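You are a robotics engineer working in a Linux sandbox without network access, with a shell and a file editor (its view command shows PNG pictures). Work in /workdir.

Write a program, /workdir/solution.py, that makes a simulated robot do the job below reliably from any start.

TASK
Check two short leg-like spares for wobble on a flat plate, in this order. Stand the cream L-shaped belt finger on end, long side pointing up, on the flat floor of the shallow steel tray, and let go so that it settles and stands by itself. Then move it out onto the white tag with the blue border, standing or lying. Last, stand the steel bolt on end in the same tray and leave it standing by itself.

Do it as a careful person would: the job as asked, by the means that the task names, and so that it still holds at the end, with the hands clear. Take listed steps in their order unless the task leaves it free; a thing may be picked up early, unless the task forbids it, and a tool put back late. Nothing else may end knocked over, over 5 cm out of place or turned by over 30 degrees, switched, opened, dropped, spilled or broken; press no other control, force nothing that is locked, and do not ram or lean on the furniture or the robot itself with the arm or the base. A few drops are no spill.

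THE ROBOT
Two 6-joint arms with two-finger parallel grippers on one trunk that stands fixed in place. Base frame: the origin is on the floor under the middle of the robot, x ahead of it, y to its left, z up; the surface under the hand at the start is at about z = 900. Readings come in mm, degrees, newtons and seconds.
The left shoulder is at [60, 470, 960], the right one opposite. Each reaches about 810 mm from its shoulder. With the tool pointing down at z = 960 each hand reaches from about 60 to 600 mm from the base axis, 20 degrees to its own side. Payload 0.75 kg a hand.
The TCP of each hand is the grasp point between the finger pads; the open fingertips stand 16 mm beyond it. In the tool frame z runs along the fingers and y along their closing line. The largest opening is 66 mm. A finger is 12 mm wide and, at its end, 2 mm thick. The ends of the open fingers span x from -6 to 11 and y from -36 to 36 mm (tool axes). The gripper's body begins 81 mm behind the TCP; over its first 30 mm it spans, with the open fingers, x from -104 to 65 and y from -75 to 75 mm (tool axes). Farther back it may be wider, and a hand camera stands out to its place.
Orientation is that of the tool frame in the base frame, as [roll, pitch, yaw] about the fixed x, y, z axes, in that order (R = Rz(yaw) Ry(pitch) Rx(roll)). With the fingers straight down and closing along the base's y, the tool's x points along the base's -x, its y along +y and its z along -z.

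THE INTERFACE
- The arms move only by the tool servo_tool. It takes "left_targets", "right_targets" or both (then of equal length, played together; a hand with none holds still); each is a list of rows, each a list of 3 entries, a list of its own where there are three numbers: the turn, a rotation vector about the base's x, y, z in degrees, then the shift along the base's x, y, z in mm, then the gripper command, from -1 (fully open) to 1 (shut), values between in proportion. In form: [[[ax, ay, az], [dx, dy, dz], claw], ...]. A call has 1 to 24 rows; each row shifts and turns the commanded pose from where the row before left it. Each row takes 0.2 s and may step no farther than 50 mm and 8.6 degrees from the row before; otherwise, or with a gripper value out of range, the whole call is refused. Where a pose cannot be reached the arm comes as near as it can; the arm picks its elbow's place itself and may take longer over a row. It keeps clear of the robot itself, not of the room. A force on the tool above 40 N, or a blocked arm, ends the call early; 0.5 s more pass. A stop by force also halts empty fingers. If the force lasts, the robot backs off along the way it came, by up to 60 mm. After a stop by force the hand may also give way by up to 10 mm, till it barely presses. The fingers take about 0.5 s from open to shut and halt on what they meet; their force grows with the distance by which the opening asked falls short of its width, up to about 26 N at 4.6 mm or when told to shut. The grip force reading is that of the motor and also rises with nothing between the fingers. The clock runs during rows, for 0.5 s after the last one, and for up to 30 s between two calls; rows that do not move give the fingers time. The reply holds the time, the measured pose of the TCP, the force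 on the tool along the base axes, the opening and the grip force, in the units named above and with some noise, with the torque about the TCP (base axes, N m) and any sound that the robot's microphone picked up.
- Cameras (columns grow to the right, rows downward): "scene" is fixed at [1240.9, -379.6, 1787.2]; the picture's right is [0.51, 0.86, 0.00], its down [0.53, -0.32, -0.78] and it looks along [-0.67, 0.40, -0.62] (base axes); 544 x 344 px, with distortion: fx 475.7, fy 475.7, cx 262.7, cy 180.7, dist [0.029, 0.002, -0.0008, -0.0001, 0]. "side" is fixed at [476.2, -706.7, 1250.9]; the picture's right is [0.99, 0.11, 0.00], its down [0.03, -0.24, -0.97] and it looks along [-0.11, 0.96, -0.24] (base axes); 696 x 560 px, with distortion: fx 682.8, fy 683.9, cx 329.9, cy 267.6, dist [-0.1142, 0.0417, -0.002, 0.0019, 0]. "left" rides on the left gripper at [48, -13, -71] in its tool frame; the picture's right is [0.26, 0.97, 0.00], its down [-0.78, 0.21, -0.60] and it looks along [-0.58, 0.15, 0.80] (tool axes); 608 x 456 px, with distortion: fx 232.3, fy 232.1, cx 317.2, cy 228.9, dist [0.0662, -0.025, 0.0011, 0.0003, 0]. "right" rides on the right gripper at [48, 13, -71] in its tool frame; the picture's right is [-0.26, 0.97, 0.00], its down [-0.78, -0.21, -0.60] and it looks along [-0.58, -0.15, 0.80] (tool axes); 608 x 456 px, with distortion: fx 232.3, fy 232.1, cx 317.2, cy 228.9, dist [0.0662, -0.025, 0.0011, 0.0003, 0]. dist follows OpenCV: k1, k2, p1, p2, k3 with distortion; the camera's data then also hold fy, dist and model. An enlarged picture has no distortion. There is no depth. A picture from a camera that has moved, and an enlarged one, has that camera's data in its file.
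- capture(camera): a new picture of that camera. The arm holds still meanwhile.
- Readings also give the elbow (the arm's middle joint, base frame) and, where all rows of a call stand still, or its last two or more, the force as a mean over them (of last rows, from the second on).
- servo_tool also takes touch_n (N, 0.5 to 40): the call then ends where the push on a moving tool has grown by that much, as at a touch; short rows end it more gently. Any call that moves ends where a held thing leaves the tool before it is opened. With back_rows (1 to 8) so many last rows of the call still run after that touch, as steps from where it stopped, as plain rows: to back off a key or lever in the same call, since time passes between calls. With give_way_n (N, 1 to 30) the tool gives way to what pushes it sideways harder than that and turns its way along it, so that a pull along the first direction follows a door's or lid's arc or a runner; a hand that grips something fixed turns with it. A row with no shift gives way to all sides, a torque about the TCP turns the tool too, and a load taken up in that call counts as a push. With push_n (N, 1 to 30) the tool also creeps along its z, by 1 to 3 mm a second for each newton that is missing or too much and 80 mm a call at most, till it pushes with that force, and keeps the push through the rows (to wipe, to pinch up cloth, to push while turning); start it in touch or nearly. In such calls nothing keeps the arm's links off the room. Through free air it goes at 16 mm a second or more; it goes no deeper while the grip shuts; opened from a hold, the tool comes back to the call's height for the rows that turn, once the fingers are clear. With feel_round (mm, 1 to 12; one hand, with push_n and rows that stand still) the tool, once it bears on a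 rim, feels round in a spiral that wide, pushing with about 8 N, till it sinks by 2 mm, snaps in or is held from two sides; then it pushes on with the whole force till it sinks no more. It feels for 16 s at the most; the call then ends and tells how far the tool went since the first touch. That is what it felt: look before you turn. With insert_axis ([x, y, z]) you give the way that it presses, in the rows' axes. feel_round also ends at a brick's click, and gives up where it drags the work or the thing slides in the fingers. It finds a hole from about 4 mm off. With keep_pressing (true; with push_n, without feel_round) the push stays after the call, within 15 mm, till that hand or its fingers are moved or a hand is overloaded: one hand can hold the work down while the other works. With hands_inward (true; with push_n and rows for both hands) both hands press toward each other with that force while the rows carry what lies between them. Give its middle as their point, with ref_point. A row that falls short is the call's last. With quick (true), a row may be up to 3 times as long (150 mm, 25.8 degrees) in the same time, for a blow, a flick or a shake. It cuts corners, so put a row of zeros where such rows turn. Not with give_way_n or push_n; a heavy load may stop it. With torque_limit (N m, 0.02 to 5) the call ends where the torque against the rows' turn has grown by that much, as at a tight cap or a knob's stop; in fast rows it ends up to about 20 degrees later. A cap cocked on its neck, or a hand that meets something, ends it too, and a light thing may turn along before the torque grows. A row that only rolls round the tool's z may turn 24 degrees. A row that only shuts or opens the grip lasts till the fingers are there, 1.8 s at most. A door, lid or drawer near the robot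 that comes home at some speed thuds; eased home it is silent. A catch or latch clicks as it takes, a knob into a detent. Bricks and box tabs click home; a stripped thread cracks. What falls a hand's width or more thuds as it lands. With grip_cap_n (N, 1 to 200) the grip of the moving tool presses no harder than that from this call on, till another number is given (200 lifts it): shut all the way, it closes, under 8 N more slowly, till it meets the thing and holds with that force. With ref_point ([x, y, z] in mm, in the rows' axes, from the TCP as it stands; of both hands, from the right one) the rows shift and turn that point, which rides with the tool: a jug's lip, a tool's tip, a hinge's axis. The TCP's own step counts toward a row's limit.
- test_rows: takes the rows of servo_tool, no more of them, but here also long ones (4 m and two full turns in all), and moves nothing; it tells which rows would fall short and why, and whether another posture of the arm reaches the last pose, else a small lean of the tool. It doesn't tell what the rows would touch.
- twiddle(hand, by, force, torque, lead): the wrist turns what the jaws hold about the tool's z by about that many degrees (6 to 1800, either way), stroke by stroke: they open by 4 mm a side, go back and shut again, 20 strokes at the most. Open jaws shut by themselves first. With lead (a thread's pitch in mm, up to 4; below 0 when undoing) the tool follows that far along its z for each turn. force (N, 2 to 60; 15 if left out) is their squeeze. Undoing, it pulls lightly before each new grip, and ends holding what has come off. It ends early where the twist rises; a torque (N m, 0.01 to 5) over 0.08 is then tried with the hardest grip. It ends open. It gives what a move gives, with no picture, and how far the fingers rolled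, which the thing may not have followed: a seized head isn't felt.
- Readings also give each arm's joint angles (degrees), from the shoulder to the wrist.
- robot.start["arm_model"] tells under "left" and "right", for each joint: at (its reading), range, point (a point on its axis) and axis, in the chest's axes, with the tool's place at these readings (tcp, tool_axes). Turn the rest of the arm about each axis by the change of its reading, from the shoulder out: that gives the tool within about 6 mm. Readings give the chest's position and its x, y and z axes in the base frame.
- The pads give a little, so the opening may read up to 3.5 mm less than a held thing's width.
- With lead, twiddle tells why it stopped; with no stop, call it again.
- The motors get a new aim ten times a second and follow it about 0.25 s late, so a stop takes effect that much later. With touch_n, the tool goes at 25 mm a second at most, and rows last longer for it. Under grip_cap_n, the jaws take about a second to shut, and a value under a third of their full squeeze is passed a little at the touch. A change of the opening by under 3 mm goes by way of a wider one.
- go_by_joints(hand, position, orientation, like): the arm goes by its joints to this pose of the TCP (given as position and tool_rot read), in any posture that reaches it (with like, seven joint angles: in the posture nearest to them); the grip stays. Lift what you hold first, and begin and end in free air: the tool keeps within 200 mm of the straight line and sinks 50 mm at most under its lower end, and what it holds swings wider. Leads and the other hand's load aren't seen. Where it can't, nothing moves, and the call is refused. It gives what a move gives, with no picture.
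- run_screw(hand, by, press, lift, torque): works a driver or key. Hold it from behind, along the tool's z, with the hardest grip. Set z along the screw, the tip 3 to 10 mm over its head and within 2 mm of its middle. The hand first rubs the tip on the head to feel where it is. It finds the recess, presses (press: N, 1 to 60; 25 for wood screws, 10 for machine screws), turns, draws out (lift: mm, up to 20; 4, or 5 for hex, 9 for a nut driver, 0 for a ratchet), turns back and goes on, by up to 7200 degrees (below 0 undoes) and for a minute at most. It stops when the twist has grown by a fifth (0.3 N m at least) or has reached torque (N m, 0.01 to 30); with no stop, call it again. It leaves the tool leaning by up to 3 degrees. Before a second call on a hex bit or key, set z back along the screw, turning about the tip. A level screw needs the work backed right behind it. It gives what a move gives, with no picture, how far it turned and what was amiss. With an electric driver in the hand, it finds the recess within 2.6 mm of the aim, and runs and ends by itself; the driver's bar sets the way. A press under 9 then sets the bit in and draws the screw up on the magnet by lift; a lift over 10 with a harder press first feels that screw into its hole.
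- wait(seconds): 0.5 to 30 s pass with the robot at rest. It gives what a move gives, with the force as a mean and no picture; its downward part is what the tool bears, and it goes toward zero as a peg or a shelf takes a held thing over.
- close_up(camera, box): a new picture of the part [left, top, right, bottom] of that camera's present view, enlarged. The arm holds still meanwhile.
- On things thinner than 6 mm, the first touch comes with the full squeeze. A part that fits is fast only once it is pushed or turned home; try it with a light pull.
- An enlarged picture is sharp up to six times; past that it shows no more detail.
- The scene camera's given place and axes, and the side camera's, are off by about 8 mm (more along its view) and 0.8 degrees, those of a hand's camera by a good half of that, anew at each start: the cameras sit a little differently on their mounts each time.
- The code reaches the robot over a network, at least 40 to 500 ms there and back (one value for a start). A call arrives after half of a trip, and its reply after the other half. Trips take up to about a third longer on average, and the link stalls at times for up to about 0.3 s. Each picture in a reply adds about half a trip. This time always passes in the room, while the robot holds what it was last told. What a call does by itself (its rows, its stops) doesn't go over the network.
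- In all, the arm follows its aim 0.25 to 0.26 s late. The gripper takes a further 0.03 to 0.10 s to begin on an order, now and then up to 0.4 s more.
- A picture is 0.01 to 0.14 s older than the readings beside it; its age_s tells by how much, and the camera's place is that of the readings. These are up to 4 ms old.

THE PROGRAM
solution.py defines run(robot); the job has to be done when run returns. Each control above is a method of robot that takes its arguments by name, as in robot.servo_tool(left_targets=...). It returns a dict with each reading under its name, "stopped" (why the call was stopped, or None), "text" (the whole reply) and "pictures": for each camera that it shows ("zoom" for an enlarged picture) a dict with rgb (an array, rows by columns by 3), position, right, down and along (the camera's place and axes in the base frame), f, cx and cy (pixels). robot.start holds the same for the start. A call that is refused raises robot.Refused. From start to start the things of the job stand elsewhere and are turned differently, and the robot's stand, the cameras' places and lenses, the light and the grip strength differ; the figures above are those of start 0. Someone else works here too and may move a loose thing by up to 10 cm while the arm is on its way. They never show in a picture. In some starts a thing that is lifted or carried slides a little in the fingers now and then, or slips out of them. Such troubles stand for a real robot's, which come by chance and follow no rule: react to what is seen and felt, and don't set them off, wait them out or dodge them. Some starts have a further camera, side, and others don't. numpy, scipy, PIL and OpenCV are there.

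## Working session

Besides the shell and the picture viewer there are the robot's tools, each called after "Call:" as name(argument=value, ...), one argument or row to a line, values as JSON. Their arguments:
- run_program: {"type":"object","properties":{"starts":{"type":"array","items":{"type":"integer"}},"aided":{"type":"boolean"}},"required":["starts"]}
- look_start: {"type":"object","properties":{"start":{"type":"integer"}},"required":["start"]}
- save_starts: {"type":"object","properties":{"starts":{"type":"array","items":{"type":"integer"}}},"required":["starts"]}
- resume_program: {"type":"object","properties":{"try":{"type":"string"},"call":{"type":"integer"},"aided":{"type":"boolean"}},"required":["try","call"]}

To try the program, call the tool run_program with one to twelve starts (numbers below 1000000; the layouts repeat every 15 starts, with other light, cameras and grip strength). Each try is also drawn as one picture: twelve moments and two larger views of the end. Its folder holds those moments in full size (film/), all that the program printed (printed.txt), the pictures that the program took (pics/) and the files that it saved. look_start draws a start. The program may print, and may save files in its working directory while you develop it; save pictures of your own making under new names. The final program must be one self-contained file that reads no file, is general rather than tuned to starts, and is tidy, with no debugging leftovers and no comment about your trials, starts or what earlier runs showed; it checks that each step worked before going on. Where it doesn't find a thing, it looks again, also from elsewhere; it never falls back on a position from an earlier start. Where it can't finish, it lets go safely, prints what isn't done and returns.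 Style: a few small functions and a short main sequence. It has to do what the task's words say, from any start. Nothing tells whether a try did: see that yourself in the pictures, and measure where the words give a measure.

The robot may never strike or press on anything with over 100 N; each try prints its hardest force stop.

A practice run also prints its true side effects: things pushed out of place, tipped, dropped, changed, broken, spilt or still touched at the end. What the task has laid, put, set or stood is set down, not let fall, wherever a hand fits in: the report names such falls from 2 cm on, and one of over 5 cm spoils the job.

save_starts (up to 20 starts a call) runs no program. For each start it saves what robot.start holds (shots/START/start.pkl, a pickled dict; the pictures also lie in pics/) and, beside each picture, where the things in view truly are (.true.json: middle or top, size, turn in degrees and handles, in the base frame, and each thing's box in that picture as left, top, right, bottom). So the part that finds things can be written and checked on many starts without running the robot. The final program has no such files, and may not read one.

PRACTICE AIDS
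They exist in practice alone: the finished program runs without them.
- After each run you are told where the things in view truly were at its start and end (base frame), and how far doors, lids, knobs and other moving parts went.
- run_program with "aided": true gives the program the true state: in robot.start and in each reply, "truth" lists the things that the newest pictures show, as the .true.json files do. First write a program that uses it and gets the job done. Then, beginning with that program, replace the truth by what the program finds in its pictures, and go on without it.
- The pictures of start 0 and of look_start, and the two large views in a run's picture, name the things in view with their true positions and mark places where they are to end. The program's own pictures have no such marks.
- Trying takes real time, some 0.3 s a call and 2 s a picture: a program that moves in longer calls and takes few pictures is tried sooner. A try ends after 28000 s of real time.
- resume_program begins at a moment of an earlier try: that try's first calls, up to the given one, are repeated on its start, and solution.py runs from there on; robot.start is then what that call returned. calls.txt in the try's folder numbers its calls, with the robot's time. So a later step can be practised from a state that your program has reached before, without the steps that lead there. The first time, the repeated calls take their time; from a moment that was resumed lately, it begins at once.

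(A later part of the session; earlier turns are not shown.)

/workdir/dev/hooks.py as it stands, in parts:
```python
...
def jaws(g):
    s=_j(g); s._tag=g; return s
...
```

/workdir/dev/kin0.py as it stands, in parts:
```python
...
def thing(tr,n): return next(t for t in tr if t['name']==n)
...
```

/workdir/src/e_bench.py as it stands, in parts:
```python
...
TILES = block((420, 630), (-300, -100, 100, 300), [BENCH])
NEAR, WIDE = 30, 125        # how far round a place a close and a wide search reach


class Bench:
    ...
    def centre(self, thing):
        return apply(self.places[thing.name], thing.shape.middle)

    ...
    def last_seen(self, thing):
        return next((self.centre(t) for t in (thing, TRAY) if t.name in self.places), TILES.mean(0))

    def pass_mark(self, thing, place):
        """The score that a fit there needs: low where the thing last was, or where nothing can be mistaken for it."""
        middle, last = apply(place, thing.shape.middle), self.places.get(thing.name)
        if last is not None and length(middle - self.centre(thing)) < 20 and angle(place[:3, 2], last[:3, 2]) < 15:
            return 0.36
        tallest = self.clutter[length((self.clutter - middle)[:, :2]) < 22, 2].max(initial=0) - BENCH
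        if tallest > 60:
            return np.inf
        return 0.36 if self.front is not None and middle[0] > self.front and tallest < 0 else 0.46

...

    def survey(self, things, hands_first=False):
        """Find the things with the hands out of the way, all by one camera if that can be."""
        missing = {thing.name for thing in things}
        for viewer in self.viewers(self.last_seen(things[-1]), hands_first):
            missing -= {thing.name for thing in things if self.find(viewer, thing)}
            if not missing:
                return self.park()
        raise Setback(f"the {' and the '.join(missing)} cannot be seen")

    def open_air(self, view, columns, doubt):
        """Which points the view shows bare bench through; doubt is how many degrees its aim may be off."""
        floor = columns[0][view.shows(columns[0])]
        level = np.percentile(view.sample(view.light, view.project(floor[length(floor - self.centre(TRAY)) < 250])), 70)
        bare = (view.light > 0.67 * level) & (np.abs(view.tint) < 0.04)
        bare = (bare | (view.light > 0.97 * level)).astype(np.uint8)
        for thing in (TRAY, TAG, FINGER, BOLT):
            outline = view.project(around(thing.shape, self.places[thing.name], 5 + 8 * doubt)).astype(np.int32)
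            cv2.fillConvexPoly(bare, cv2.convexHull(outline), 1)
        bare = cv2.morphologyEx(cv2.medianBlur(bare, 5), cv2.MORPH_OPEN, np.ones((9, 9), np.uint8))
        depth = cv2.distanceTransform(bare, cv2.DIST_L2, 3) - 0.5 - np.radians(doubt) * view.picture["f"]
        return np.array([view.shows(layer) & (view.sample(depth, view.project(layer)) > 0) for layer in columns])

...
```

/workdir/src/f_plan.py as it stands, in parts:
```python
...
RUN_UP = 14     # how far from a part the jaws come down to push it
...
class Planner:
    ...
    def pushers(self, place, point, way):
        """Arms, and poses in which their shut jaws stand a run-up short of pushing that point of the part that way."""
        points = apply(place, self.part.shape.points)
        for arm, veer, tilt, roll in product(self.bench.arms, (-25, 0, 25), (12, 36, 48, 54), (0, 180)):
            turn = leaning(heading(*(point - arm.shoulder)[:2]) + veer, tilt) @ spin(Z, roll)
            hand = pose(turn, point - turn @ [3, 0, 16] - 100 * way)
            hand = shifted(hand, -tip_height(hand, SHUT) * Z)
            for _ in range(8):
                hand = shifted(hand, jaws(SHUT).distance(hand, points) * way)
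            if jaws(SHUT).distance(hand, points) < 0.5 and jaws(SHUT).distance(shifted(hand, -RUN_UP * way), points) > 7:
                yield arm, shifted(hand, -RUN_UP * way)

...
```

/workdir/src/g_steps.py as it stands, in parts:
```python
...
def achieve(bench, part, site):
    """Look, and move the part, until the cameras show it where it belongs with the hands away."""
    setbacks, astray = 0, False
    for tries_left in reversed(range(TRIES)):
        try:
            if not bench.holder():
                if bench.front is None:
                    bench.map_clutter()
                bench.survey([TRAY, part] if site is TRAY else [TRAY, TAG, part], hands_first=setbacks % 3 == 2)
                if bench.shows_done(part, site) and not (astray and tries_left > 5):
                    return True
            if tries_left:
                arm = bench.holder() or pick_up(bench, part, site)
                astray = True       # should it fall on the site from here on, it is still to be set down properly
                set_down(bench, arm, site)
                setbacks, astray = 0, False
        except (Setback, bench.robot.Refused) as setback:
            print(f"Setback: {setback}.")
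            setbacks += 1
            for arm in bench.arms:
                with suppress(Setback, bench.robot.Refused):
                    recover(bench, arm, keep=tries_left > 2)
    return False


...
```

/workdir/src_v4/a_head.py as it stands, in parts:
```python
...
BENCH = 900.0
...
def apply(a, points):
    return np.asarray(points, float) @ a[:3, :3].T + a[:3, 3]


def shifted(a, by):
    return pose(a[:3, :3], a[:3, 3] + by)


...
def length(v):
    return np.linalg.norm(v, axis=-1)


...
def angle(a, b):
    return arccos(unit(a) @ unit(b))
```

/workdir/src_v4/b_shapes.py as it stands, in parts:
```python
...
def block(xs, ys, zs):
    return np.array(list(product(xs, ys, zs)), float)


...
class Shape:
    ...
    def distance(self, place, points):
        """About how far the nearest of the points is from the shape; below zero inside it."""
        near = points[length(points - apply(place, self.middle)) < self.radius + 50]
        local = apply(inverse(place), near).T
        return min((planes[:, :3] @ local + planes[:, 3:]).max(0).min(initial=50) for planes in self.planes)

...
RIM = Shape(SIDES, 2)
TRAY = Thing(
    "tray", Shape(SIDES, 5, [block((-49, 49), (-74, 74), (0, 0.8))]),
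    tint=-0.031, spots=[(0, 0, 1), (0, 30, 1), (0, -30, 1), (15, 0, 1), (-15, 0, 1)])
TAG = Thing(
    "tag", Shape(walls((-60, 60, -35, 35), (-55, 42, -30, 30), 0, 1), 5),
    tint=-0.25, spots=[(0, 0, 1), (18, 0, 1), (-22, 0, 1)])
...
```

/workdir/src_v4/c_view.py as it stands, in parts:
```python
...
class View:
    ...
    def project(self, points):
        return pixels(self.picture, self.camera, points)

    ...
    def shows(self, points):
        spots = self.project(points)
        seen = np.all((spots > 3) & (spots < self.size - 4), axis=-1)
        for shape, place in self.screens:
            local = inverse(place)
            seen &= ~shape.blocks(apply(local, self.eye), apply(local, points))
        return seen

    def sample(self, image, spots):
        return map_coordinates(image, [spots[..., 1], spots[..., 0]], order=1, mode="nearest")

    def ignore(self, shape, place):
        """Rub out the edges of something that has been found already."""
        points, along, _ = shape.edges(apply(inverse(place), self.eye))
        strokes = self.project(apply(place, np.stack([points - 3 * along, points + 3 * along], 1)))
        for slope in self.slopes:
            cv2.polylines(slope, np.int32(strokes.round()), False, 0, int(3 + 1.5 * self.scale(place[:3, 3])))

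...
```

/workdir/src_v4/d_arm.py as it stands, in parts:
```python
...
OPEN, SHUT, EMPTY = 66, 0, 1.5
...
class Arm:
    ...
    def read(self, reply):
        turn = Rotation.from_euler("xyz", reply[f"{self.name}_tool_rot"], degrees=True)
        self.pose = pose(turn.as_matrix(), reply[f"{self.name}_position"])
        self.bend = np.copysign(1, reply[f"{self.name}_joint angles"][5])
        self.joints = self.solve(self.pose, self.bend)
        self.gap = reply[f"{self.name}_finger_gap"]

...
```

```bash
cd /workdir && python3 - <<'E'
p='src/e_bench.py'; s=open(p).read()
old=s[s.index("    def pass_mark(self"):s.index("    def survey(self")]
new='''    def belief(self, thing, score, place):
        """A fit's score, raised where the thing last was or nothing can be mistaken for it, and nil in clutter."""
        middle, last = apply(place, thing.shape.middle), self.places.get(thing.name)
        unmoved = last is not None and length(middle - self.centre(thing)) < 20 and angle(place[:3, 2], last[:3, 2]) < 15
        tallest = self.clutter[length((self.clutter - middle)[:, :2]) < 22, 2].max(initial=0) - BENCH
        if score < 0.36 or (tallest > 60 and not unmoved):
            return 0
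        return score + (0.2 if unmoved else 0.1 * (self.front is not None and middle[0] > self.front and tallest < 0))

    def search(self, viewer, thing, centre, reach, looks=4):
        """Sightings within reach of the centre, as belief and pose; only a close look centred on the thing counts."""
        shape, side = thing.shape, reach + thing.shape.radius
        view = viewer(centre * [1, 1, 0] + block((-side, side), (-side, side), (BENCH, BENCH + shape.corners.max())))
        if view is None:
            return
        if not thing.spots and TRAY.name in self.places:
            view.screens.append((RIM, self.places[TRAY.name]))
            for site in (TRAY, TAG):
                if site.name in self.places:
                    view.ignore(site.shape, self.places[site.name])
        fits = view.search(thing, thing.rests, centre, reach)
        if thing.leans and reach == NEAR and self.front is not None:
            fits += [(score - 0.04, place) for score, place in view.search(thing, thing.leans, centre, reach, 4)]
        score, place = max(fits, key=first)
        middle = apply(place, shape.middle)
        if reach == NEAR and length((middle - centre)[:2]) < 20:
            yield self.belief(thing, score, place), place
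        elif score > 0.22 and looks > 1:
            others = [apply(p, shape.middle) for s, p in fits if s > 0.22 and reach == WIDE]
            for hint in [middle] + [other for other in others if length(other - middle) > NEAR][:1]:
                yield from self.search(viewer, thing, hint, NEAR, looks - 1)

    def find(self, viewer, thing):
        """Look where the thing last was, then all over the bench until sure of it, and note the best sighting."""
        near, best = self.last_seen(thing), (FAIR, None)
        areas = [(near, NEAR), (near, WIDE)] if thing.name in self.places else []
        areas += [(tile, WIDE) for tile in sorted(TILES, key=lambda tile: length(tile - near))]
        for sighting in (sighting for area in areas for sighting in self.search(viewer, thing, *area)):
            best = max(best, sighting, key=first)
            if best[0] > SURE:
                break
        if best[1] is not None:
            self.places[thing.name] = best[1]
        return best[1] is not None

'''
s=s.replace(old,new)
s=s.replace("NEAR, WIDE = 30, 125        # how far round a place a close and a wide search reach\n","NEAR, WIDE = 30, 125        # how far round a place a close and a wide search reach\nFAIR, SURE = 0.46, 0.56     # the belief in a sighting that will do, and that ends the search\n")
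old=s[s.index("        floor = columns[0][view.shows(columns[0])]"):s.index("        bare = (view.light > 0.67")]
new='''        floor = columns[0][view.shows(columns[0]) & (length(columns[0] - self.centre(TRAY)) < 250)]
        if len(floor) < 30:
            return np.zeros(columns.shape[:2], bool)
        level = np.percentile(view.sample(view.light, view.project(floor)), 70)
'''
s=s.replace(old,new); open(p,'w').write(s)

p='src/g_steps.py'; s=open(p).read()
s=s.replace('''    setbacks, astray = 0, False
    for tries_left''','''    setbacks, astray, troubles = 0, False, (Setback, bench.robot.Refused, ValueError, IndexError)
    for tries_left''').replace("except (Setback, bench.robot.Refused) as setback:","except troubles as setback:").replace("with suppress(Setback, bench.robot.Refused):\n                    recover","with suppress(*troubles):\n                    recover")
open(p,'w').write(s)
E
awk 'length>120{print FILENAME": "FNR": "length}' src/*.py; python3 -m pyflakes --version 2>/dev/null; ./build.sh final; cat dev/t6.py | head -30
```

```text
src/e_bench.py: 55: 121
src/f_plan.py: 144: 121
1074 solution.py
# evaluate scene search on collected areas
import sys; sys.path.insert(0,'/workdir/dev')
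from lg import *
from multiprocessing import Pool
def cases():
    out=[]
    for d in sorted(glob.glob('/workdir/runs/010_*')):
        L=load(d); tr={t['name']:np.array(t['centre']) for t in L[0]['start']['truth'] if 'centre' in t}
        known={}
        for cam in CAMS:
          for th in (TRAY,TAG):
            c=np.array([t.get('centre',t.get('top')) for t in L[0]['start']['truth'] if t['name'].startswith(NAMES[th.name])][0],float)
            e=min([e for e in L if e['kind']=='area' and e['cam']==cam and e['reach']>50],key=lambda e:length(e['centre']-c)); p=pic(L,e['pic'])
            v=View(p,e['camera'],p['neutral']); sc,T=v.search(th,c,40)[0]; known.setdefault(cam,{})[th.name]=T; print(d[-2:],cam,th.name,'%.2f'%sc,end='; ')
        for e in L:
            if e['kind']=='area' and e['cam'] in CAMS:
                for th in THINGS:
                    c=tr.get(NAMES[th.name]); 
                    if c is None: continue
                    if e['reach']<50 and length(c-e['centre'])>5: continue
                    out.append((d.split('_')[-1],e['pic'],e['cam'],dict(pic(L,e['pic']),known=known[e['cam']]),e['camera'],th.name,e['centre'],e['reach'],c))
    L=load('009')
    for i,n,c in ((134,'belt finger',(678,197,950)),(138,'belt finger',(678,197,950)),(91,'belt finger',(455,100,950)),(142,'bolt',(420,250,909)),(187,'bolt',(445,233,909)),(189,'bolt',(445,233,909)),(195,'bolt',(445,233,909)),(199,'bolt',(445,233,909)),(203,'bolt',(445,233,909)),(207,'bolt',(445,233,909))):
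        v,f=fitview(L,i)
        if TH[n] in THINGS and 'scene' in CAMS: out.append(('009',i,'scene',dict(v.picture,known={k:[e for e in L if e['kind']=='fit' and e['pic']==j][0]['fits'][0][1] for k,j in (('tray',89),('tag',93))}),v.camera,n,apply(f['places'][0],TH[n].shape.middle),int(round(f['reach'])),np.array(c,float)))
    return out
def job(c):
    run,i,cam,p,camera,n,centre,reach,true=c; th=TH[n]
    t=time.process_time(); v=View(p,camera,p['neutral']); [v.ignore(TH[k].shape,T) for k,T in p.get('known',{}).items() if k!=n]; r=v.search(th,np.array(centre,float),reach); t=time.process_time()-t
    def d(T):
```

Call:
save_starts(
  starts=[1000,1001,1002,1003,1004,1005,1006,1007,1008,1009,1010,1011,1012,1013,1014,1015,1016,1017,1018,1019],
)

```text
shots/1000: start.pkl, pics/000_scene.true.json, pics/000_right.true.json, pics/000_left.true.json, pics/000_side.true.json
shots/1001: start.pkl, pics/000_scene.true.json, pics/000_right.true.json, pics/000_left.true.json, pics/000_side.true.json
shots/1002: start.pkl, pics/000_scene.true.json, pics/000_right.true.json, pics/000_left.true.json, pics/000_side.true.json
shots/1003: start.pkl, pics/000_scene.true.json, pics/000_right.true.json, pics/000_left.true.json, pics/000_side.true.json
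shots/1004: start.pkl, pics/000_scene.true.json, pics/000_right.true.json, pics/000_left.true.json, pics/000_side.true.json
shots/1005: start.pkl, pics/000_scene.true.json, pics/000_right.true.json, pics/000_left.true.json, pics/000_side.true.json
shots/1006: start.pkl, pics/000_scene.true.json, pics/000_right.true.json, pics/000_left.true.json, pics/000_side.true.json
shots/1007: start.pkl, pics/000_scene.true.json, pics/000_right.true.json, pics/000_left.true.json, pics/000_side.true.json
shots/1008: start.pkl, pics/000_scene.true.json, pics/000_right.true.json, pics/000_left.true.json, pics/000_side.true.json
shots/1009: start.pkl, pics/000_scene.true.json, pics/000_right.true.json, pics/000_left.true.json, pics/000_side.true.json
shots/1010: start.pkl, pics/000_scene.true.json, pics/000_right.true.json, pics/000_left.true.json, pics/000_side.true.json
shots/1011: start.pkl, pics/000_scene.true.json, pics/000_right.true.json, pics/000_left.true.json, pics/000_side.true.json
shots/1012: start.pkl, pics/000_scene.true.json, pics/000_right.true.json, pics/000_left.true.json, pics/000_side.true.json
shots/1013: start.pkl, pics/000_scene.true.json, pics/000_right.true.json, pics/000_left.true.json, pics/000_side.true.json
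shots/1014: start.pkl, pics/000_scene.true.json, pics/000_right.true.json, pics/000_left.true.json, pics/000_side.true.json
shots/1015: start.pkl, pics/000_scene.true.json, pics/000_right.true.json, pics/000_left.true.json, pics/000_side.true.json
shots/1016: start.pkl, pics/000_scene.true.json, pics/000_right.true.json, pics/000_left.true.json, pics/000_side.true.json
shots/1017: start.pkl, pics/000_scene.true.json, pics/000_right.true.json, pics/000_left.true.json, pics/000_side.true.json
shots/1018: start.pkl, pics/000_scene.true.json, pics/000_right.true.json, pics/000_left.true.json, pics/000_side.true.json
shots/1019: start.pkl, pics/000_scene.true.json, pics/000_right.true.json, pics/000_left.true.json, pics/000_side.true.json
```

```bash
cd /workdir && python3 - <<'E'
p='src/e_bench.py'; s=open(p).read()
s=s.replace('''        middle, last = apply(place, thing.shape.middle), self.places.get(thing.name)
        unmoved = last is not None and length(middle - self.centre(thing)) < 20 and angle(place[:3, 2], last[:3, 2]) < 15
''','''        middle, last = apply(place, thing.shape.middle), self.places.get(thing.name)
        unmoved = (last is not None and length(middle - self.centre(thing)) < 20
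                   and angle(place[:3, 2], last[:3, 2]) < 15)
''')
open(p,'w').write(s)
p='src/f_plan.py'; s=open(p).read()
s=s.replace('''        points = apply(place, self.part.shape.points)
        for arm, veer, tilt, roll in''','''        points, clearance = apply(place, self.part.shape.points), jaws(SHUT).distance
        for arm, veer, tilt, roll in''').replace("hand = shifted(hand, jaws(SHUT).distance(hand, points) * way)","hand = shifted(hand, clearance(hand, points) * way)").replace("if jaws(SHUT).distance(hand, points) < 0.5 and jaws(SHUT).distance(shifted(hand, -RUN_UP * way), points) > 7:","if clearance(hand, points) < 0.5 and clearance(shifted(hand, -RUN_UP * way), points) > 7:")
open(p,'w').write(s)
E
awk 'length>120{print FILENAME": "FNR": "length}' src/*.py
(timeout 570 python3 dev/t5.py $(seq 1000 1009) > dev/t5_a.txt 2>&1 &  timeout 570 python3 dev/t5.py $(seq 1010 1019) > dev/t5_b.txt 2>&1; wait); cat dev/t5_a.txt dev/t5_b.txt | sed -E 's/ (e|w) ?[0-9]+//g; s/ [0-9]+s//g' | cut -c1-200
```

```text
1000 315.0 | finR t-24 c0 > t 66 c1 | finR t 60 c1 > t 60 c2 | bL t 27 c0 ~[360.  50.] t 27 c1 | bR t-33 c1 > t 60 c0
1001 315.0 | finL t 36 c7 > t-54 c1 | finL t 54 c1 > t 54 c0 | bL t 12 c0 ~[420. 250.] t 12 c0 | bL t-33 c0 > t 60 c0
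1002 315.0 | finR t-24 c0 > t 66 c1 | finR t 54 c0 > t 54 c0 | bL t 27 c0 ~[360.  50.] t 27 c1 | bR t-33 c1 > t 60 c0
1003 315.0 | finL t 36 c7 > t-54 c1 | finL t 54 c1 > t 54 c2 | bL t-12 c1 ~[420. 250.] t-12 c0 | bL t-33 c0 > t 60 c0
1004 315.0 | finR t-24 c0 > t 66 c1 | finR t 54 c0 > t 54 c1 | bL t 27 c0 ~[360.  50.] t 27 c1 | bR t-33 c1 > t 60 c0
1005 315.0 | finL t 36 c7 > t-54 c1 | finL t 54 c1 > t 54 c1 | bL t-12 c1 ~[420. 250.] t-12 c0 | bL t-33 c0 > t 60 c0
1006 315.0 | finL t 36 c7 > t-54 c1 | finL t 48 c0 > t 48 c0 | bL t 12 c0 ~[420. 250.] t 12 c0 | bL t-33 c0 > t 60 c0
1007 315.0 | finR t-24 c0 > t 66 c1 | finR t 60 c1 > t 60 c1 | bL t 27 c0 ~[360.  50.] t 27 c1 | bR t-33 c1 > t 60 c0
1008 365.0 | finR t-24 c6 > t 66 c0 | finR t 54 c0 > t 54 c0 | bL t 42 c1 ~[410.  20.] t 42 c1 | bR t-27 c3 > t 66 c2
1009 315.0 | finL t 36 c7 > t-54 c1 | finL t 54 c1 > t 54 c1 | bL t 12 c0 ~[420. 250.] t 12 c0 | bL t-33 c0 > t 60 c0
1010 315.0 | finR t-24 c0 > t 66 c1 | finR t 36 c0 > t 36 c0 | bL t 42 c1 ~[360. -30.] t 42 c1 | bR t-28 c2 > t 66 c2
1011 315.0 | finR t-24 c0 > t 66 c1 | finR t 48 c0 > t 48 c0 | bL t 42 c1 ~[360.  60.] t 42 c1 | bR t-33 c1 > t 60 c1
1012 315.0 | finL t 36 c7 > t-54 c1 | finL t 54 c1 > t 54 c1 | bL t-12 c1 ~[420. 250.] t-12 c0 | bL t-33 c0 > t 60 c0
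1013 365.0 | finR t-24 c1 > t 66 c1 | finR t 60 c1 > t 60 c1 | bL t 42 c7 ~[410. -30.] t 42 c1 | bR t-28 c2 > t 66 c2
1014 315.0 | finL t 36 c7 > t-54 c1 | finL t 48 c0 > t 48 c0 | bL t-12 c1 ~[420. 250.] t-12 c0 | bL t-33 c0 > t 60 c0
1015 315.0 | finR t-24 c0 > t 66 c1 | finR t 66 c2 > t 66 c1 | bL t 27 c0 ~[360.  50.] t 27 c1 | bR t-33 c1 > t 60 c0
1016 315.0 | finL t 36 c7 > t-54 c1 | finL t 48 c0 > t 48 c0 | bL t 27 c0 ~[360. 250.] t 27 c0 | bL t-33 c0 > t 60 c0
1017 315.0 | finR t-24 c0 > t 66 c1 | finR t 54 c0 > t 54 c0 | bL t 27 c0 ~[360.  50.] t 27 c1 | bR t-33 c1 > t 60 c0
1018 315.0 | finL t 36 c7 > t-54 c1 | finL t 60 c2 > t 60 c4 | bL t 12 c0 ~[420. 250.] t 12 c0 | bL t-33 c0 > t 60 c0
1019 315.0 | finR t-24 c0 > t 66 c1 | finR t 54 c0 > t 54 c1 | bL t 27 c0 ~[360.  50.] t 27 c1 | bR t-33 c1 > t 60 c0
```

```bash
cd /workdir && ls && wc -l src/* && cat build.sh && cat src/a_head.py src/b_shapes.py src/c_view.py
```

```text
build.sh
dev
m.png
m_123.png
m_138.png
m_scene.png
mont.py
pics
runs
shots
solution.py
src
src_v1
src_v2
src_v3
src_v4
start0
tab.py
trace.txt
   80 src/a_head.py
  131 src/b_shapes.py
  210 src/c_view.py
  159 src/d_arm.py
  171 src/e_bench.py
  171 src/f_plan.py
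  153 src/g_steps.py
 1075 total
#!/bin/bash
cd /workdir
cat src/[a-g]_*.py > solution.py
if [ "$1" != final ]; then cat dev/hooks.py >> solution.py; fi
python3 -c "import ast;ast.parse(open('solution.py').read())"; wc -l solution.py
"""Stand the belt finger in the tray, move it onto the tag, then stand the bolt in the tray.

Things are found by fitting their outlines to enlarged pictures. A lying part is gripped with the
hand leaning one way and set down with it leaning the other way, which stands the part on end.
Poses are 4 x 4 matrices in the base frame, lengths are in mm and angles in degrees.
"""
from collections import namedtuple
from contextlib import suppress
from functools import lru_cache, partial
from itertools import product
from operator import itemgetter

import cv2
import numpy as np
from scipy.ndimage import map_coordinates, maximum_filter1d
from scipy.spatial import ConvexHull
from scipy.spatial.transform import Rotation

BENCH = 900.0
X, Y, Z = np.eye(3)
first = itemgetter(0)


class Setback(Exception):
    """A step did not work out; looking again and repeating it may help."""


# ---------------------------------------------------------------- geometry

def spin(axis, degrees=1.0):
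    return cv2.Rodrigues(np.radians(np.asarray(axis, float) * degrees))[0]


def pose(rotation=np.eye(3), position=(0, 0, 0)):
    result = np.eye(4)
    result[:3, :3], result[:3, 3] = rotation, position
    return result


def inverse(a):
    return np.linalg.inv(a)


def apply(a, points):
    return np.asarray(points, float) @ a[:3, :3].T + a[:3, 3]


def shifted(a, by):
    return pose(a[:3, :3], a[:3, 3] + by)


def turned(a, rotation, about):
    return pose(rotation @ a[:3, :3], about + rotation @ (a[:3, 3] - about))


def turn_between(a, b):
    """The rotation vector that takes the orientation of pose a to that of pose b."""
    return Rotation.from_matrix(b[:3, :3] @ a[:3, :3].T).as_rotvec(degrees=True)


def length(v):
    return np.linalg.norm(v, axis=-1)


def unit(v):
    return v / np.maximum(length(v), 1e-9)[..., None]


def heading(x, y):
    return np.degrees(np.arctan2(y, x))


def arccos(cosine):
    return np.degrees(np.arccos(np.clip(cosine, -1, 1)))


def angle(a, b):
    return arccos(unit(a) @ unit(b))


# ---------------------------------------------------------------- shapes

def block(xs, ys, zs):
    return np.array(list(product(xs, ys, zs)), float)


def prism(sides, radius, zs):
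    turns = (np.arange(sides) + 0.5) * 2 * np.pi / sides
    return np.array([[radius * np.cos(t), radius * np.sin(t), z] for t in turns for z in zs])


def walls(outer, inner, floor, top):
    """Four mitred walls between two rectangles, each given as (x0, x1, y0, y1)."""
    corners = [(0, 2), (1, 2), (1, 3), (0, 3), (0, 2)]
    return [np.array([[box[i], box[j], z] for i, j in corners[k:k + 2]
                      for box, low in ((outer, 0), (inner, floor)) for z in (low, top)]) for k in range(4)]


class Shape:
    """A union of convex solids, with sample points along the edges of all but the fillers."""

    def __init__(self, solids, spacing, fillers=(), creases=True):
        hulls = [ConvexHull(s) for s in [*solids, *fillers]]
        self.planes = [np.unique(h.equations.round(5), axis=0) for h in hulls]
        self.corners = np.vstack(solids)
        self.middle = (self.corners.min(0) + self.corners.max(0)) / 2
        self.radius = length(self.corners - self.middle).max()
        samples = []
        for hull in hulls[:len(solids)]:
            for i, k in product(range(len(hull.simplices)), range(3)):
                j = hull.neighbors[i, k]
                a, b = hull.points[np.delete(hull.simplices[i], k)]
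                faces = hull.equations[[i, j], :3]
                if i < j and faces[0] @ faces[1] < 0.999:
                    count = int(length(b - a) / spacing + 0.5)
                    samples += [[a + (b - a) * (n + 0.5) / count, unit(b - a), *faces] for n in range(count)]
        self.points, self.along, self.face_a, self.face_b = np.array(samples).transpose(1, 0, 2)
        self.sharp = creases & ((self.face_a * self.face_b).sum(1) < 0.8)

    def blocks(self, eye, points, upto=1.0):
        """Which rays from the eye through the points meet the shape within that share of the way."""
        met = np.zeros(len(points), bool)
        for planes in self.planes:
            rate = (points - eye) @ planes[:, :3].T
            at = -(planes[:, :3] @ eye + planes[:, 3]) / np.where(rate == 0, 1e-9, rate)
            enter = np.maximum(np.where(rate < 0, at, 0).max(1), 0)
            met |= enter < np.minimum(np.where(rate >= 0, at, np.inf).min(1), upto)
        return met

    def edges(self, eye):
        """The edge samples seen from the eye: points, directions, and which of them are outlines."""
        rays = eye - self.points
        front_a, front_b = (rays * self.face_a).sum(1) > 0, (rays * self.face_b).sum(1) > 0
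        outline = front_a ^ front_b
        seen = np.flatnonzero(outline | (front_a & self.sharp))
        lifted = self.points[seen] + 0.1 * unit(self.face_a + self.face_b)[seen] + 0.5 * unit(rays[seen])
        seen = seen[~self.blocks(eye, lifted)]
        return self.points[seen], self.along[seen], outline[seen]

    def probes(self, eye, count=48):
        """Points on the seen edges, their directions, and points just inside and just outside the outline."""
        points, along, outline = self.edges(eye)
        groups, across = [points, along], unit(np.cross(along, points - eye))[outline]
        for offset, inside in ((2.5, True), (4.0, False)):
            near = np.vstack([points[outline] + offset * across, points[outline] - offset * across])
            groups.append(near[self.blocks(eye, near, np.inf) == inside])
        return [group[np.linspace(0, len(group) - 1, count).astype(int)] for group in groups]

    def distance(self, place, points):
        """About how far the nearest of the points is from the shape; below zero inside it."""
        near = points[length(points - apply(place, self.middle)) < self.radius + 50]
        local = apply(inverse(place), near).T
        return min((planes[:, :3] @ local + planes[:, 3:]).max(0).min(initial=50) for planes in self.planes)

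    def height(self, place):
        return apply(place, self.corners)[:, 2].min() - BENCH

    def resting(self, rotation, spot):
        """The pose in which it rests on the bench, so turned, with its middle over the spot."""
        place = pose(rotation, spot - rotation @ self.middle)
        return shifted(place, -self.height(place) * Z)


# rests: the ways a thing lies on the bench; leans: the ways it may lie on a rim; tint: its colour against
# the bench's. A part's z runs up from the face it is to stand on, and the finger's foot points along x.
# A site has spots to set a part on.
Thing = namedtuple("Thing", "name shape tint rests leans spots", defaults=[[np.eye(3)], [], []])
BLADE = [(-12, 0), (12, 0), (12, 82), (-2, 98), (-8, 98), (-12, 90)]
FINGER = Thing(
    "belt finger",
    Shape([np.array([[x, y, z] for x in (0, 6) for y, z in BLADE]), block((6, 30), (-12, 12), (0, 6))], 3),
    tint=0.023, rests=[np.eye(3), spin(Y, -90), spin(X, 90), spin(X, -90), spin(Y, 104.5)],
    leans=[spin(Y, -74), spin(Y, -103), spin(X, 74), spin(X, -74), spin(Y, 88)])
BOLT = Thing(
    "bolt", Shape([prism(6, 9.6, (0, 7)), prism(16, 4.8, (7, 57.5))], 1.6),
    tint=-0.031, rests=[np.eye(3), spin(Y, -93.5)], leans=[spin(Y, -72), spin(Y, -115)])
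SIDES = walls((-50, 50, -75, 75), (-49, 49, -74, 74), 1, 18)
RIM = Shape(SIDES, 2)
TRAY = Thing(
    "tray", Shape(SIDES, 5, [block((-49, 49), (-74, 74), (0, 0.8))]),
    tint=-0.031, spots=[(0, 0, 1), (0, 30, 1), (0, -30, 1), (15, 0, 1), (-15, 0, 1)])
TAG = Thing(
    "tag", Shape(walls((-60, 60, -35, 35), (-55, 42, -30, 30), 0, 1), 5),
    tint=-0.25, spots=[(0, 0, 1), (18, 0, 1), (-22, 0, 1)])

# The gripper, in the tool frame.
PINCH = np.array([1, 0, 5])
BODY = Shape([block((-104, 65), (-75, 75), (-125, -81)), block((-28, 55), (-70, 70), (-81, -55)),
              block((-40, 40), (-40, 40), (-240, -125))], 30)


@lru_cache
def jaws(gap):
    wedge = np.array([[x, y, 16.4] for x in (-2.3, 8) for y in (0.2, 0.4)]
                     + [[x, y, -60] for x in (-27.4, 24.5) for y in (6.5, 30.5)])
    knuckle = block((-22, 26), (6, 48), (-66, -36))
    wedges, knuckles = ([(solid + Y * gap / 2) * [1, side, 1] for side in (1, -1)] for solid in (wedge, knuckle))
    return Shape(wedges, 1.5, knuckles, creases=False)


@lru_cache
def bite(gap):
    """The jaws with all that they would close on."""
    return Shape([jaws(gap).corners], 30, [block((-22, 26), (-48 - gap / 2, 48 + gap / 2), (-66, -36))])


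def tip_height(hand, gap):
    """How far the lowest corner of the pads is above the bench."""
    return apply(hand, block((-6, 10), (-gap / 2, gap / 2), [16]))[:, 2].min() - BENCH


# ---------------------------------------------------------------- pictures

def blur(image, sigma):
    return cv2.GaussianBlur(image, (0, 0), max(sigma, 0.3))


def camera_pose(picture):
    axes = Rotation.from_matrix(np.array([picture[k] for k in ("right", "down", "along")]).T)
    return pose(axes.as_matrix(), picture["position"])


def pixels(picture, camera, points):
    local = apply(inverse(camera), points)
    return local[..., :2] / np.maximum(local[..., 2:], 1.0) * picture["f"] + [picture["cx"], picture["cy"]]


def clearness(slopes, normals):
    """How steeply light and tint change across an edge with these normals, and how clear an edge that makes."""
    nx, ny = normals[..., 0], normals[..., 1]
    across = np.hypot(slopes[0] * nx + slopes[1] * ny, slopes[2] * nx + slopes[3] * ny)
    lengthwise = np.hypot(slopes[0] * ny - slopes[1] * nx, slopes[2] * ny - slopes[3] * nx)
    clear = np.maximum(across - lengthwise, 0) ** 2
    return across, clear / (clear + 0.014 ** 2)


class View:
    """An enlarged picture, the pose of its camera and the shapes known to stand in the way."""

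    def __init__(self, picture, camera, neutral=0.0, screens=()):
        self.picture, self.camera, self.screens = picture, camera, list(screens)
        self.eye = camera[:3, 3]
        rgb = picture["rgb"].astype(np.float32) + 12
        self.size = np.array(rgb.shape[1::-1])
        self.light = blur(rgb.mean(2), 0.8)
        self.tint = blur(np.log(rgb) @ np.float32([-0.3, 1, -0.7]), 1.3) - np.float32(neutral)
        self.slopes = [cv2.Sobel(image, cv2.CV_32F, *order) * gain / 8
                       for image, gain in ((self.light, 1 / cv2.dilate(self.light, np.ones((7, 7)))), (self.tint, 4))
                       for order in ((1, 0), (0, 1))]

    def project(self, points):
        return pixels(self.picture, self.camera, points)

    def scale(self, point):
        """Pixels to the millimetre at that point."""
        return self.picture["f"] / max(apply(inverse(self.camera), point)[2], 1.0)

    def shows(self, points):
        spots = self.project(points)
        seen = np.all((spots > 3) & (spots < self.size - 4), axis=-1)
        for shape, place in self.screens:
            local = inverse(place)
            seen &= ~shape.blocks(apply(local, self.eye), apply(local, points))
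        return seen

    def sample(self, image, spots):
        return map_coordinates(image, [spots[..., 1], spots[..., 0]], order=1, mode="nearest")

    def ignore(self, shape, place):
        """Rub out the edges of something that has been found already."""
        points, along, _ = shape.edges(apply(inverse(place), self.eye))
        strokes = self.project(apply(place, np.stack([points - 3 * along, points + 3 * along], 1)))
        for slope in self.slopes:
            cv2.polylines(slope, np.int32(strokes.round()), False, 0, int(3 + 1.5 * self.scale(place[:3, 3])))

    def likeness(self, thing, scale):
        """How much each pixel looks like the thing."""
        if thing.tint is None:
            return np.clip(2 - 3 * self.light / np.percentile(self.light, 90), 0, 1)
        share = (self.tint - np.median(np.append(self.tint[np.abs(self.tint) < 0.014], np.float32(0)))) / thing.tint
        alike = np.clip(np.minimum(share / 0.7, (2.6 - share) / 0.6), 0, 1)
        if thing is BOLT:       # its thread glitters, unlike the tray
            alike *= blur(np.minimum(np.hypot(*self.slopes[:2]) / 0.06, 1), 0.7 * scale)
        return blur(alike, 0.6 * scale)

    def normals(self, points, along):
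        return unit(self.project(points + 0.5 * along) - self.project(points))[:, ::-1] * [1, -1]

    def edge_maps(self, slack):
        """For each of eight normals, how clear an edge runs within slack pixels."""
        slopes, size = [blur(s, 1) * 1.3 for s in self.slopes], 2 * int(slack + 0.5) + 1
        disc = cv2.getStructuringElement(cv2.MORPH_ELLIPSE, (size, size))
        return [blur(cv2.dilate(clearness(slopes, np.float32([np.cos(a), np.sin(a)]))[1], disc), slack)
                for a in np.arange(8) * np.pi / 8]

    def edge_offsets(self, shape, place, reach):
        """For the visible edge samples: points, image normals, offset to the best edge and its strength."""
        points, along, _ = shape.edges(apply(inverse(place), self.eye))
        points, along = apply(place, points), along @ place[:3, :3].T
        seen = self.shows(points)
        points, normals = points[seen], self.normals(points[seen], along[seen])
        steps = np.arange(-reach - 0.5, reach + 1, 0.5)
        lines = self.project(points)[:, None] + steps[:, None] * normals[:, None]
        grid = np.array([lines + k * normals[:, None, ::-1] * [1, -1] for k in (-2, 0, 2)])
        across, clear = clearness([self.sample(s, grid).mean(0) for s in self.slopes], normals[:, None])
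        before, peak, after = across[:, :-2], across[:, 1:-1], across[:, 2:]
        strength = clear[:, 1:-1] * ((peak >= before) & (peak > after))
        offsets = steps[1:-1] + 0.25 * (before - after) / np.minimum(before + after - 2 * peak, -1e-9)
        best = np.arange(len(points)), (strength * np.exp(-(steps[1:-1] / reach) ** 2)).argmax(1)
        return points, normals, np.clip(offsets[best], -reach, reach), strength[best]

    def refine(self, shape, place, guess, spread, axes):
        """Fit the edges; spread is how far the pose may be from the guess, along and about the axes."""
        prior = 1 / np.square(spread)
        widest = np.clip(2.5 * self.scale(apply(place, shape.middle)), 3, 16)
        for reach in np.round(np.geomspace(widest, 2.5, 8) * 2) / 2:
            points, normals, offsets, strength = self.edge_offsets(shape, place, reach)
            centre, spots, step = apply(place, shape.middle), self.project(points), np.zeros(6)
            change = np.ravel([centre - apply(guess, shape.middle), turn_between(guess, place)] @ axes)
            moves = [*axes.T] + [np.radians(np.cross(a, points - centre)) for a in axes.T]
            rates = np.stack([((self.project(points + 0.01 * m) - spots) * normals).sum(1) * 100 for m in moves], 1)
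            for _ in range(4):
                weight = strength / (1 + ((offsets - rates @ step) / (0.4 * reach)) ** 2) / (0.6 * reach) ** 2
                step = np.linalg.solve(rates.T * weight @ rates + np.diag(prior),
                                       rates.T @ (weight * offsets) - prior * change)
            place = shifted(turned(place, spin(axes @ step[3:]), centre), axes @ step[:3])
        return place

    def support(self, shape, place):
        """How well the picture confirms the weaker half of the shape's edges; little if few are in sight."""
        tolerance = max(1.2, 0.55 * self.scale(apply(place, shape.middle)))
        points, _, offsets, strength = self.edge_offsets(shape, place, np.ceil(2 * tolerance))
        if len(points) < 12:
            return 0.0
        order = heading(*(self.project(points) - self.project(points).mean(0)).T).argsort()
        sectors = np.array_split((strength * np.exp(-0.5 * (offsets / tolerance) ** 2))[order], 6)
        in_sight = len(points) / len(shape.edges(apply(inverse(place), self.eye))[0])
        return np.mean(sorted(map(np.mean, sectors))[:3]) * min(in_sight / 0.35, 1)

    def sweep(self, maps, shape, place, shifts):
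        """A quick score for each shift of the pose, from maps of likeness and of edges stacked in one image."""
        def mean(points, layers=0):
            local = apply(inverse(self.camera) @ place, points).astype(np.float32)
            gain = np.float32(self.picture["f"]) / np.maximum(offsets[:, 2:] + local[:, 2], 1)
            u, v = ((offsets[:, k, None] + local[:, k]) * gain + np.float32(self.picture[c])
                    for k, c in enumerate(("cx", "cy")))
            v = np.clip(v, -1, int(self.size[1])) + np.float32(layers * (self.size[1] + 1))
            return cv2.remap(maps, u, v, cv2.INTER_NEAREST, borderValue=0).mean(1)

        offsets = (shifts @ self.camera[:3, :3]).astype(np.float32)
        edges, along, inside, outside = shape.probes(apply(inverse(place), self.eye))
        ways = np.round(heading(*self.normals(apply(place, edges), along @ place[:3, :3].T).T) / 22.5) % 8
        return mean(edges, 1 + ways) * np.clip(0.4 + mean(inside) - mean(outside), 0, 1)

    def fits(self, thing, places, shifts, spread, axes=np.eye(3)):
        """Try each pose at each shift and refine the likeliest; gives scores and poses, the best first."""
        def fit(place, guess):
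            place = self.refine(shape, place, guess, spread, axes)
            probes = [apply(place, points) for points in shape.probes(apply(inverse(place), self.eye))[2:]]
            alike = [self.sample(likeness, self.project(points[self.shows(points)])) for points in probes]
            inside, outside = (values.sum() / max(len(values), 1) for values in alike)
            return self.support(shape, place) * np.clip(0.4 + inside - outside, 0, 1), place, guess

        shape, scale = thing.shape, self.scale(apply(places[0], thing.shape.middle))
        likeness = self.likeness(thing, scale)
        maps = np.vstack([np.pad(layer, ((0, 1), (0, 0))) for layer in (likeness, *self.edge_maps(scale))])
        rough, tried, fits = [], [], []
        for place in places:
            scores = self.sweep(maps, shape, place, shifts)
            for _ in range(4):
                rough.append((scores.max(), shifted(place, shifts[scores.argmax()])))
                scores[length(shifts - shifts[scores.argmax()]) < 7] = 0
        for _, place in sorted(rough, key=first, reverse=True):
            corners = apply(place, shape.corners)
            if len(tried) < 16 and all(length(corners - other).max() > 4 + shape.radius / 12 for other in tried):
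                tried.append(corners)
                fits.append(fit(place, place))
        for _ in range(2):
            _, place, guess = max(fits, key=first)
            middle = apply(place, shape.middle)
            nudges = np.vstack([3 * place[:3, :3].T, np.outer([5, 12], unit(middle - self.eye))])
            fits += [fit(shifted(place, nudge), guess) for nudge in np.vstack([nudges, -nudges])]
            fits += [fit(turned(place, spin(axis, by), middle), guess)
                     for axis, play in zip(axes.T, spread[3:]) for by in (-4, 4) if play > 2]
        return [f[:2] for f in sorted(fits, key=first, reverse=True)]

    def search(self, thing, ways, centre, reach, play=2):
        """Look for the thing on the bench within reach of the centre, tilted to within some play of those ways."""
        shape, line = thing.shape, np.arange(-reach, reach + 0.1, max(2.5, reach / 40))
        places = [shape.resting(spin(Z, yaw) @ way, centre) for way in ways for yaw in range(0, 360, 9)]
        fits = self.fits(thing, places, block(line, line, [0]), [20, 20, 8, play, play, 10])
        rays = [apply(place, shape.middle) - self.eye for _, place in fits]
        return [(score, shifted(place, -ray * shape.height(place) / ray[2])) for (score, place), ray in zip(fits, rays)]


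def bench_tint(picture):
    """The tint in which a camera shows the bare bench, from one of its whole pictures."""
    view = View(picture, camera_pose(picture))
    points = block(range(340, 700, 10), range(-450, 451, 10), [BENCH])
    spots = view.project(points[view.shows(points)])
    light = view.sample(view.light, spots)
    return np.median(view.sample(view.tint, spots)[light > 0.6 * np.percentile(light, 85)])


def look(robot, name, camera, points, screens=()):
    """A close-up by that camera of the box round the points, or None if they are out of its view."""
    whole = robot.start["pictures"][name]
    size = np.array(whole["rgb"].shape[1::-1])
    spots = np.clip(pixels(whole, camera, points), 0, size)
    if np.ptp(spots, axis=0).min() < 12:
        return None
    half = np.maximum(np.ptp(spots, axis=0), size / 6) / 2
    middle = np.clip((spots.min(0) + spots.max(0)) / 2, half, size - half)
    reply = robot.close_up(camera=name, box=[int(v) for v in (*(middle - half), *(middle + half))])
    return View(reply["pictures"]["zoom"], camera, bench_tint(whole), screens)


def around(shape, place, margin):
    return (apply(place, shape.corners)[:, None] + block((-margin, margin), (-margin, margin), (-8, 8))).reshape(-1, 3)
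```

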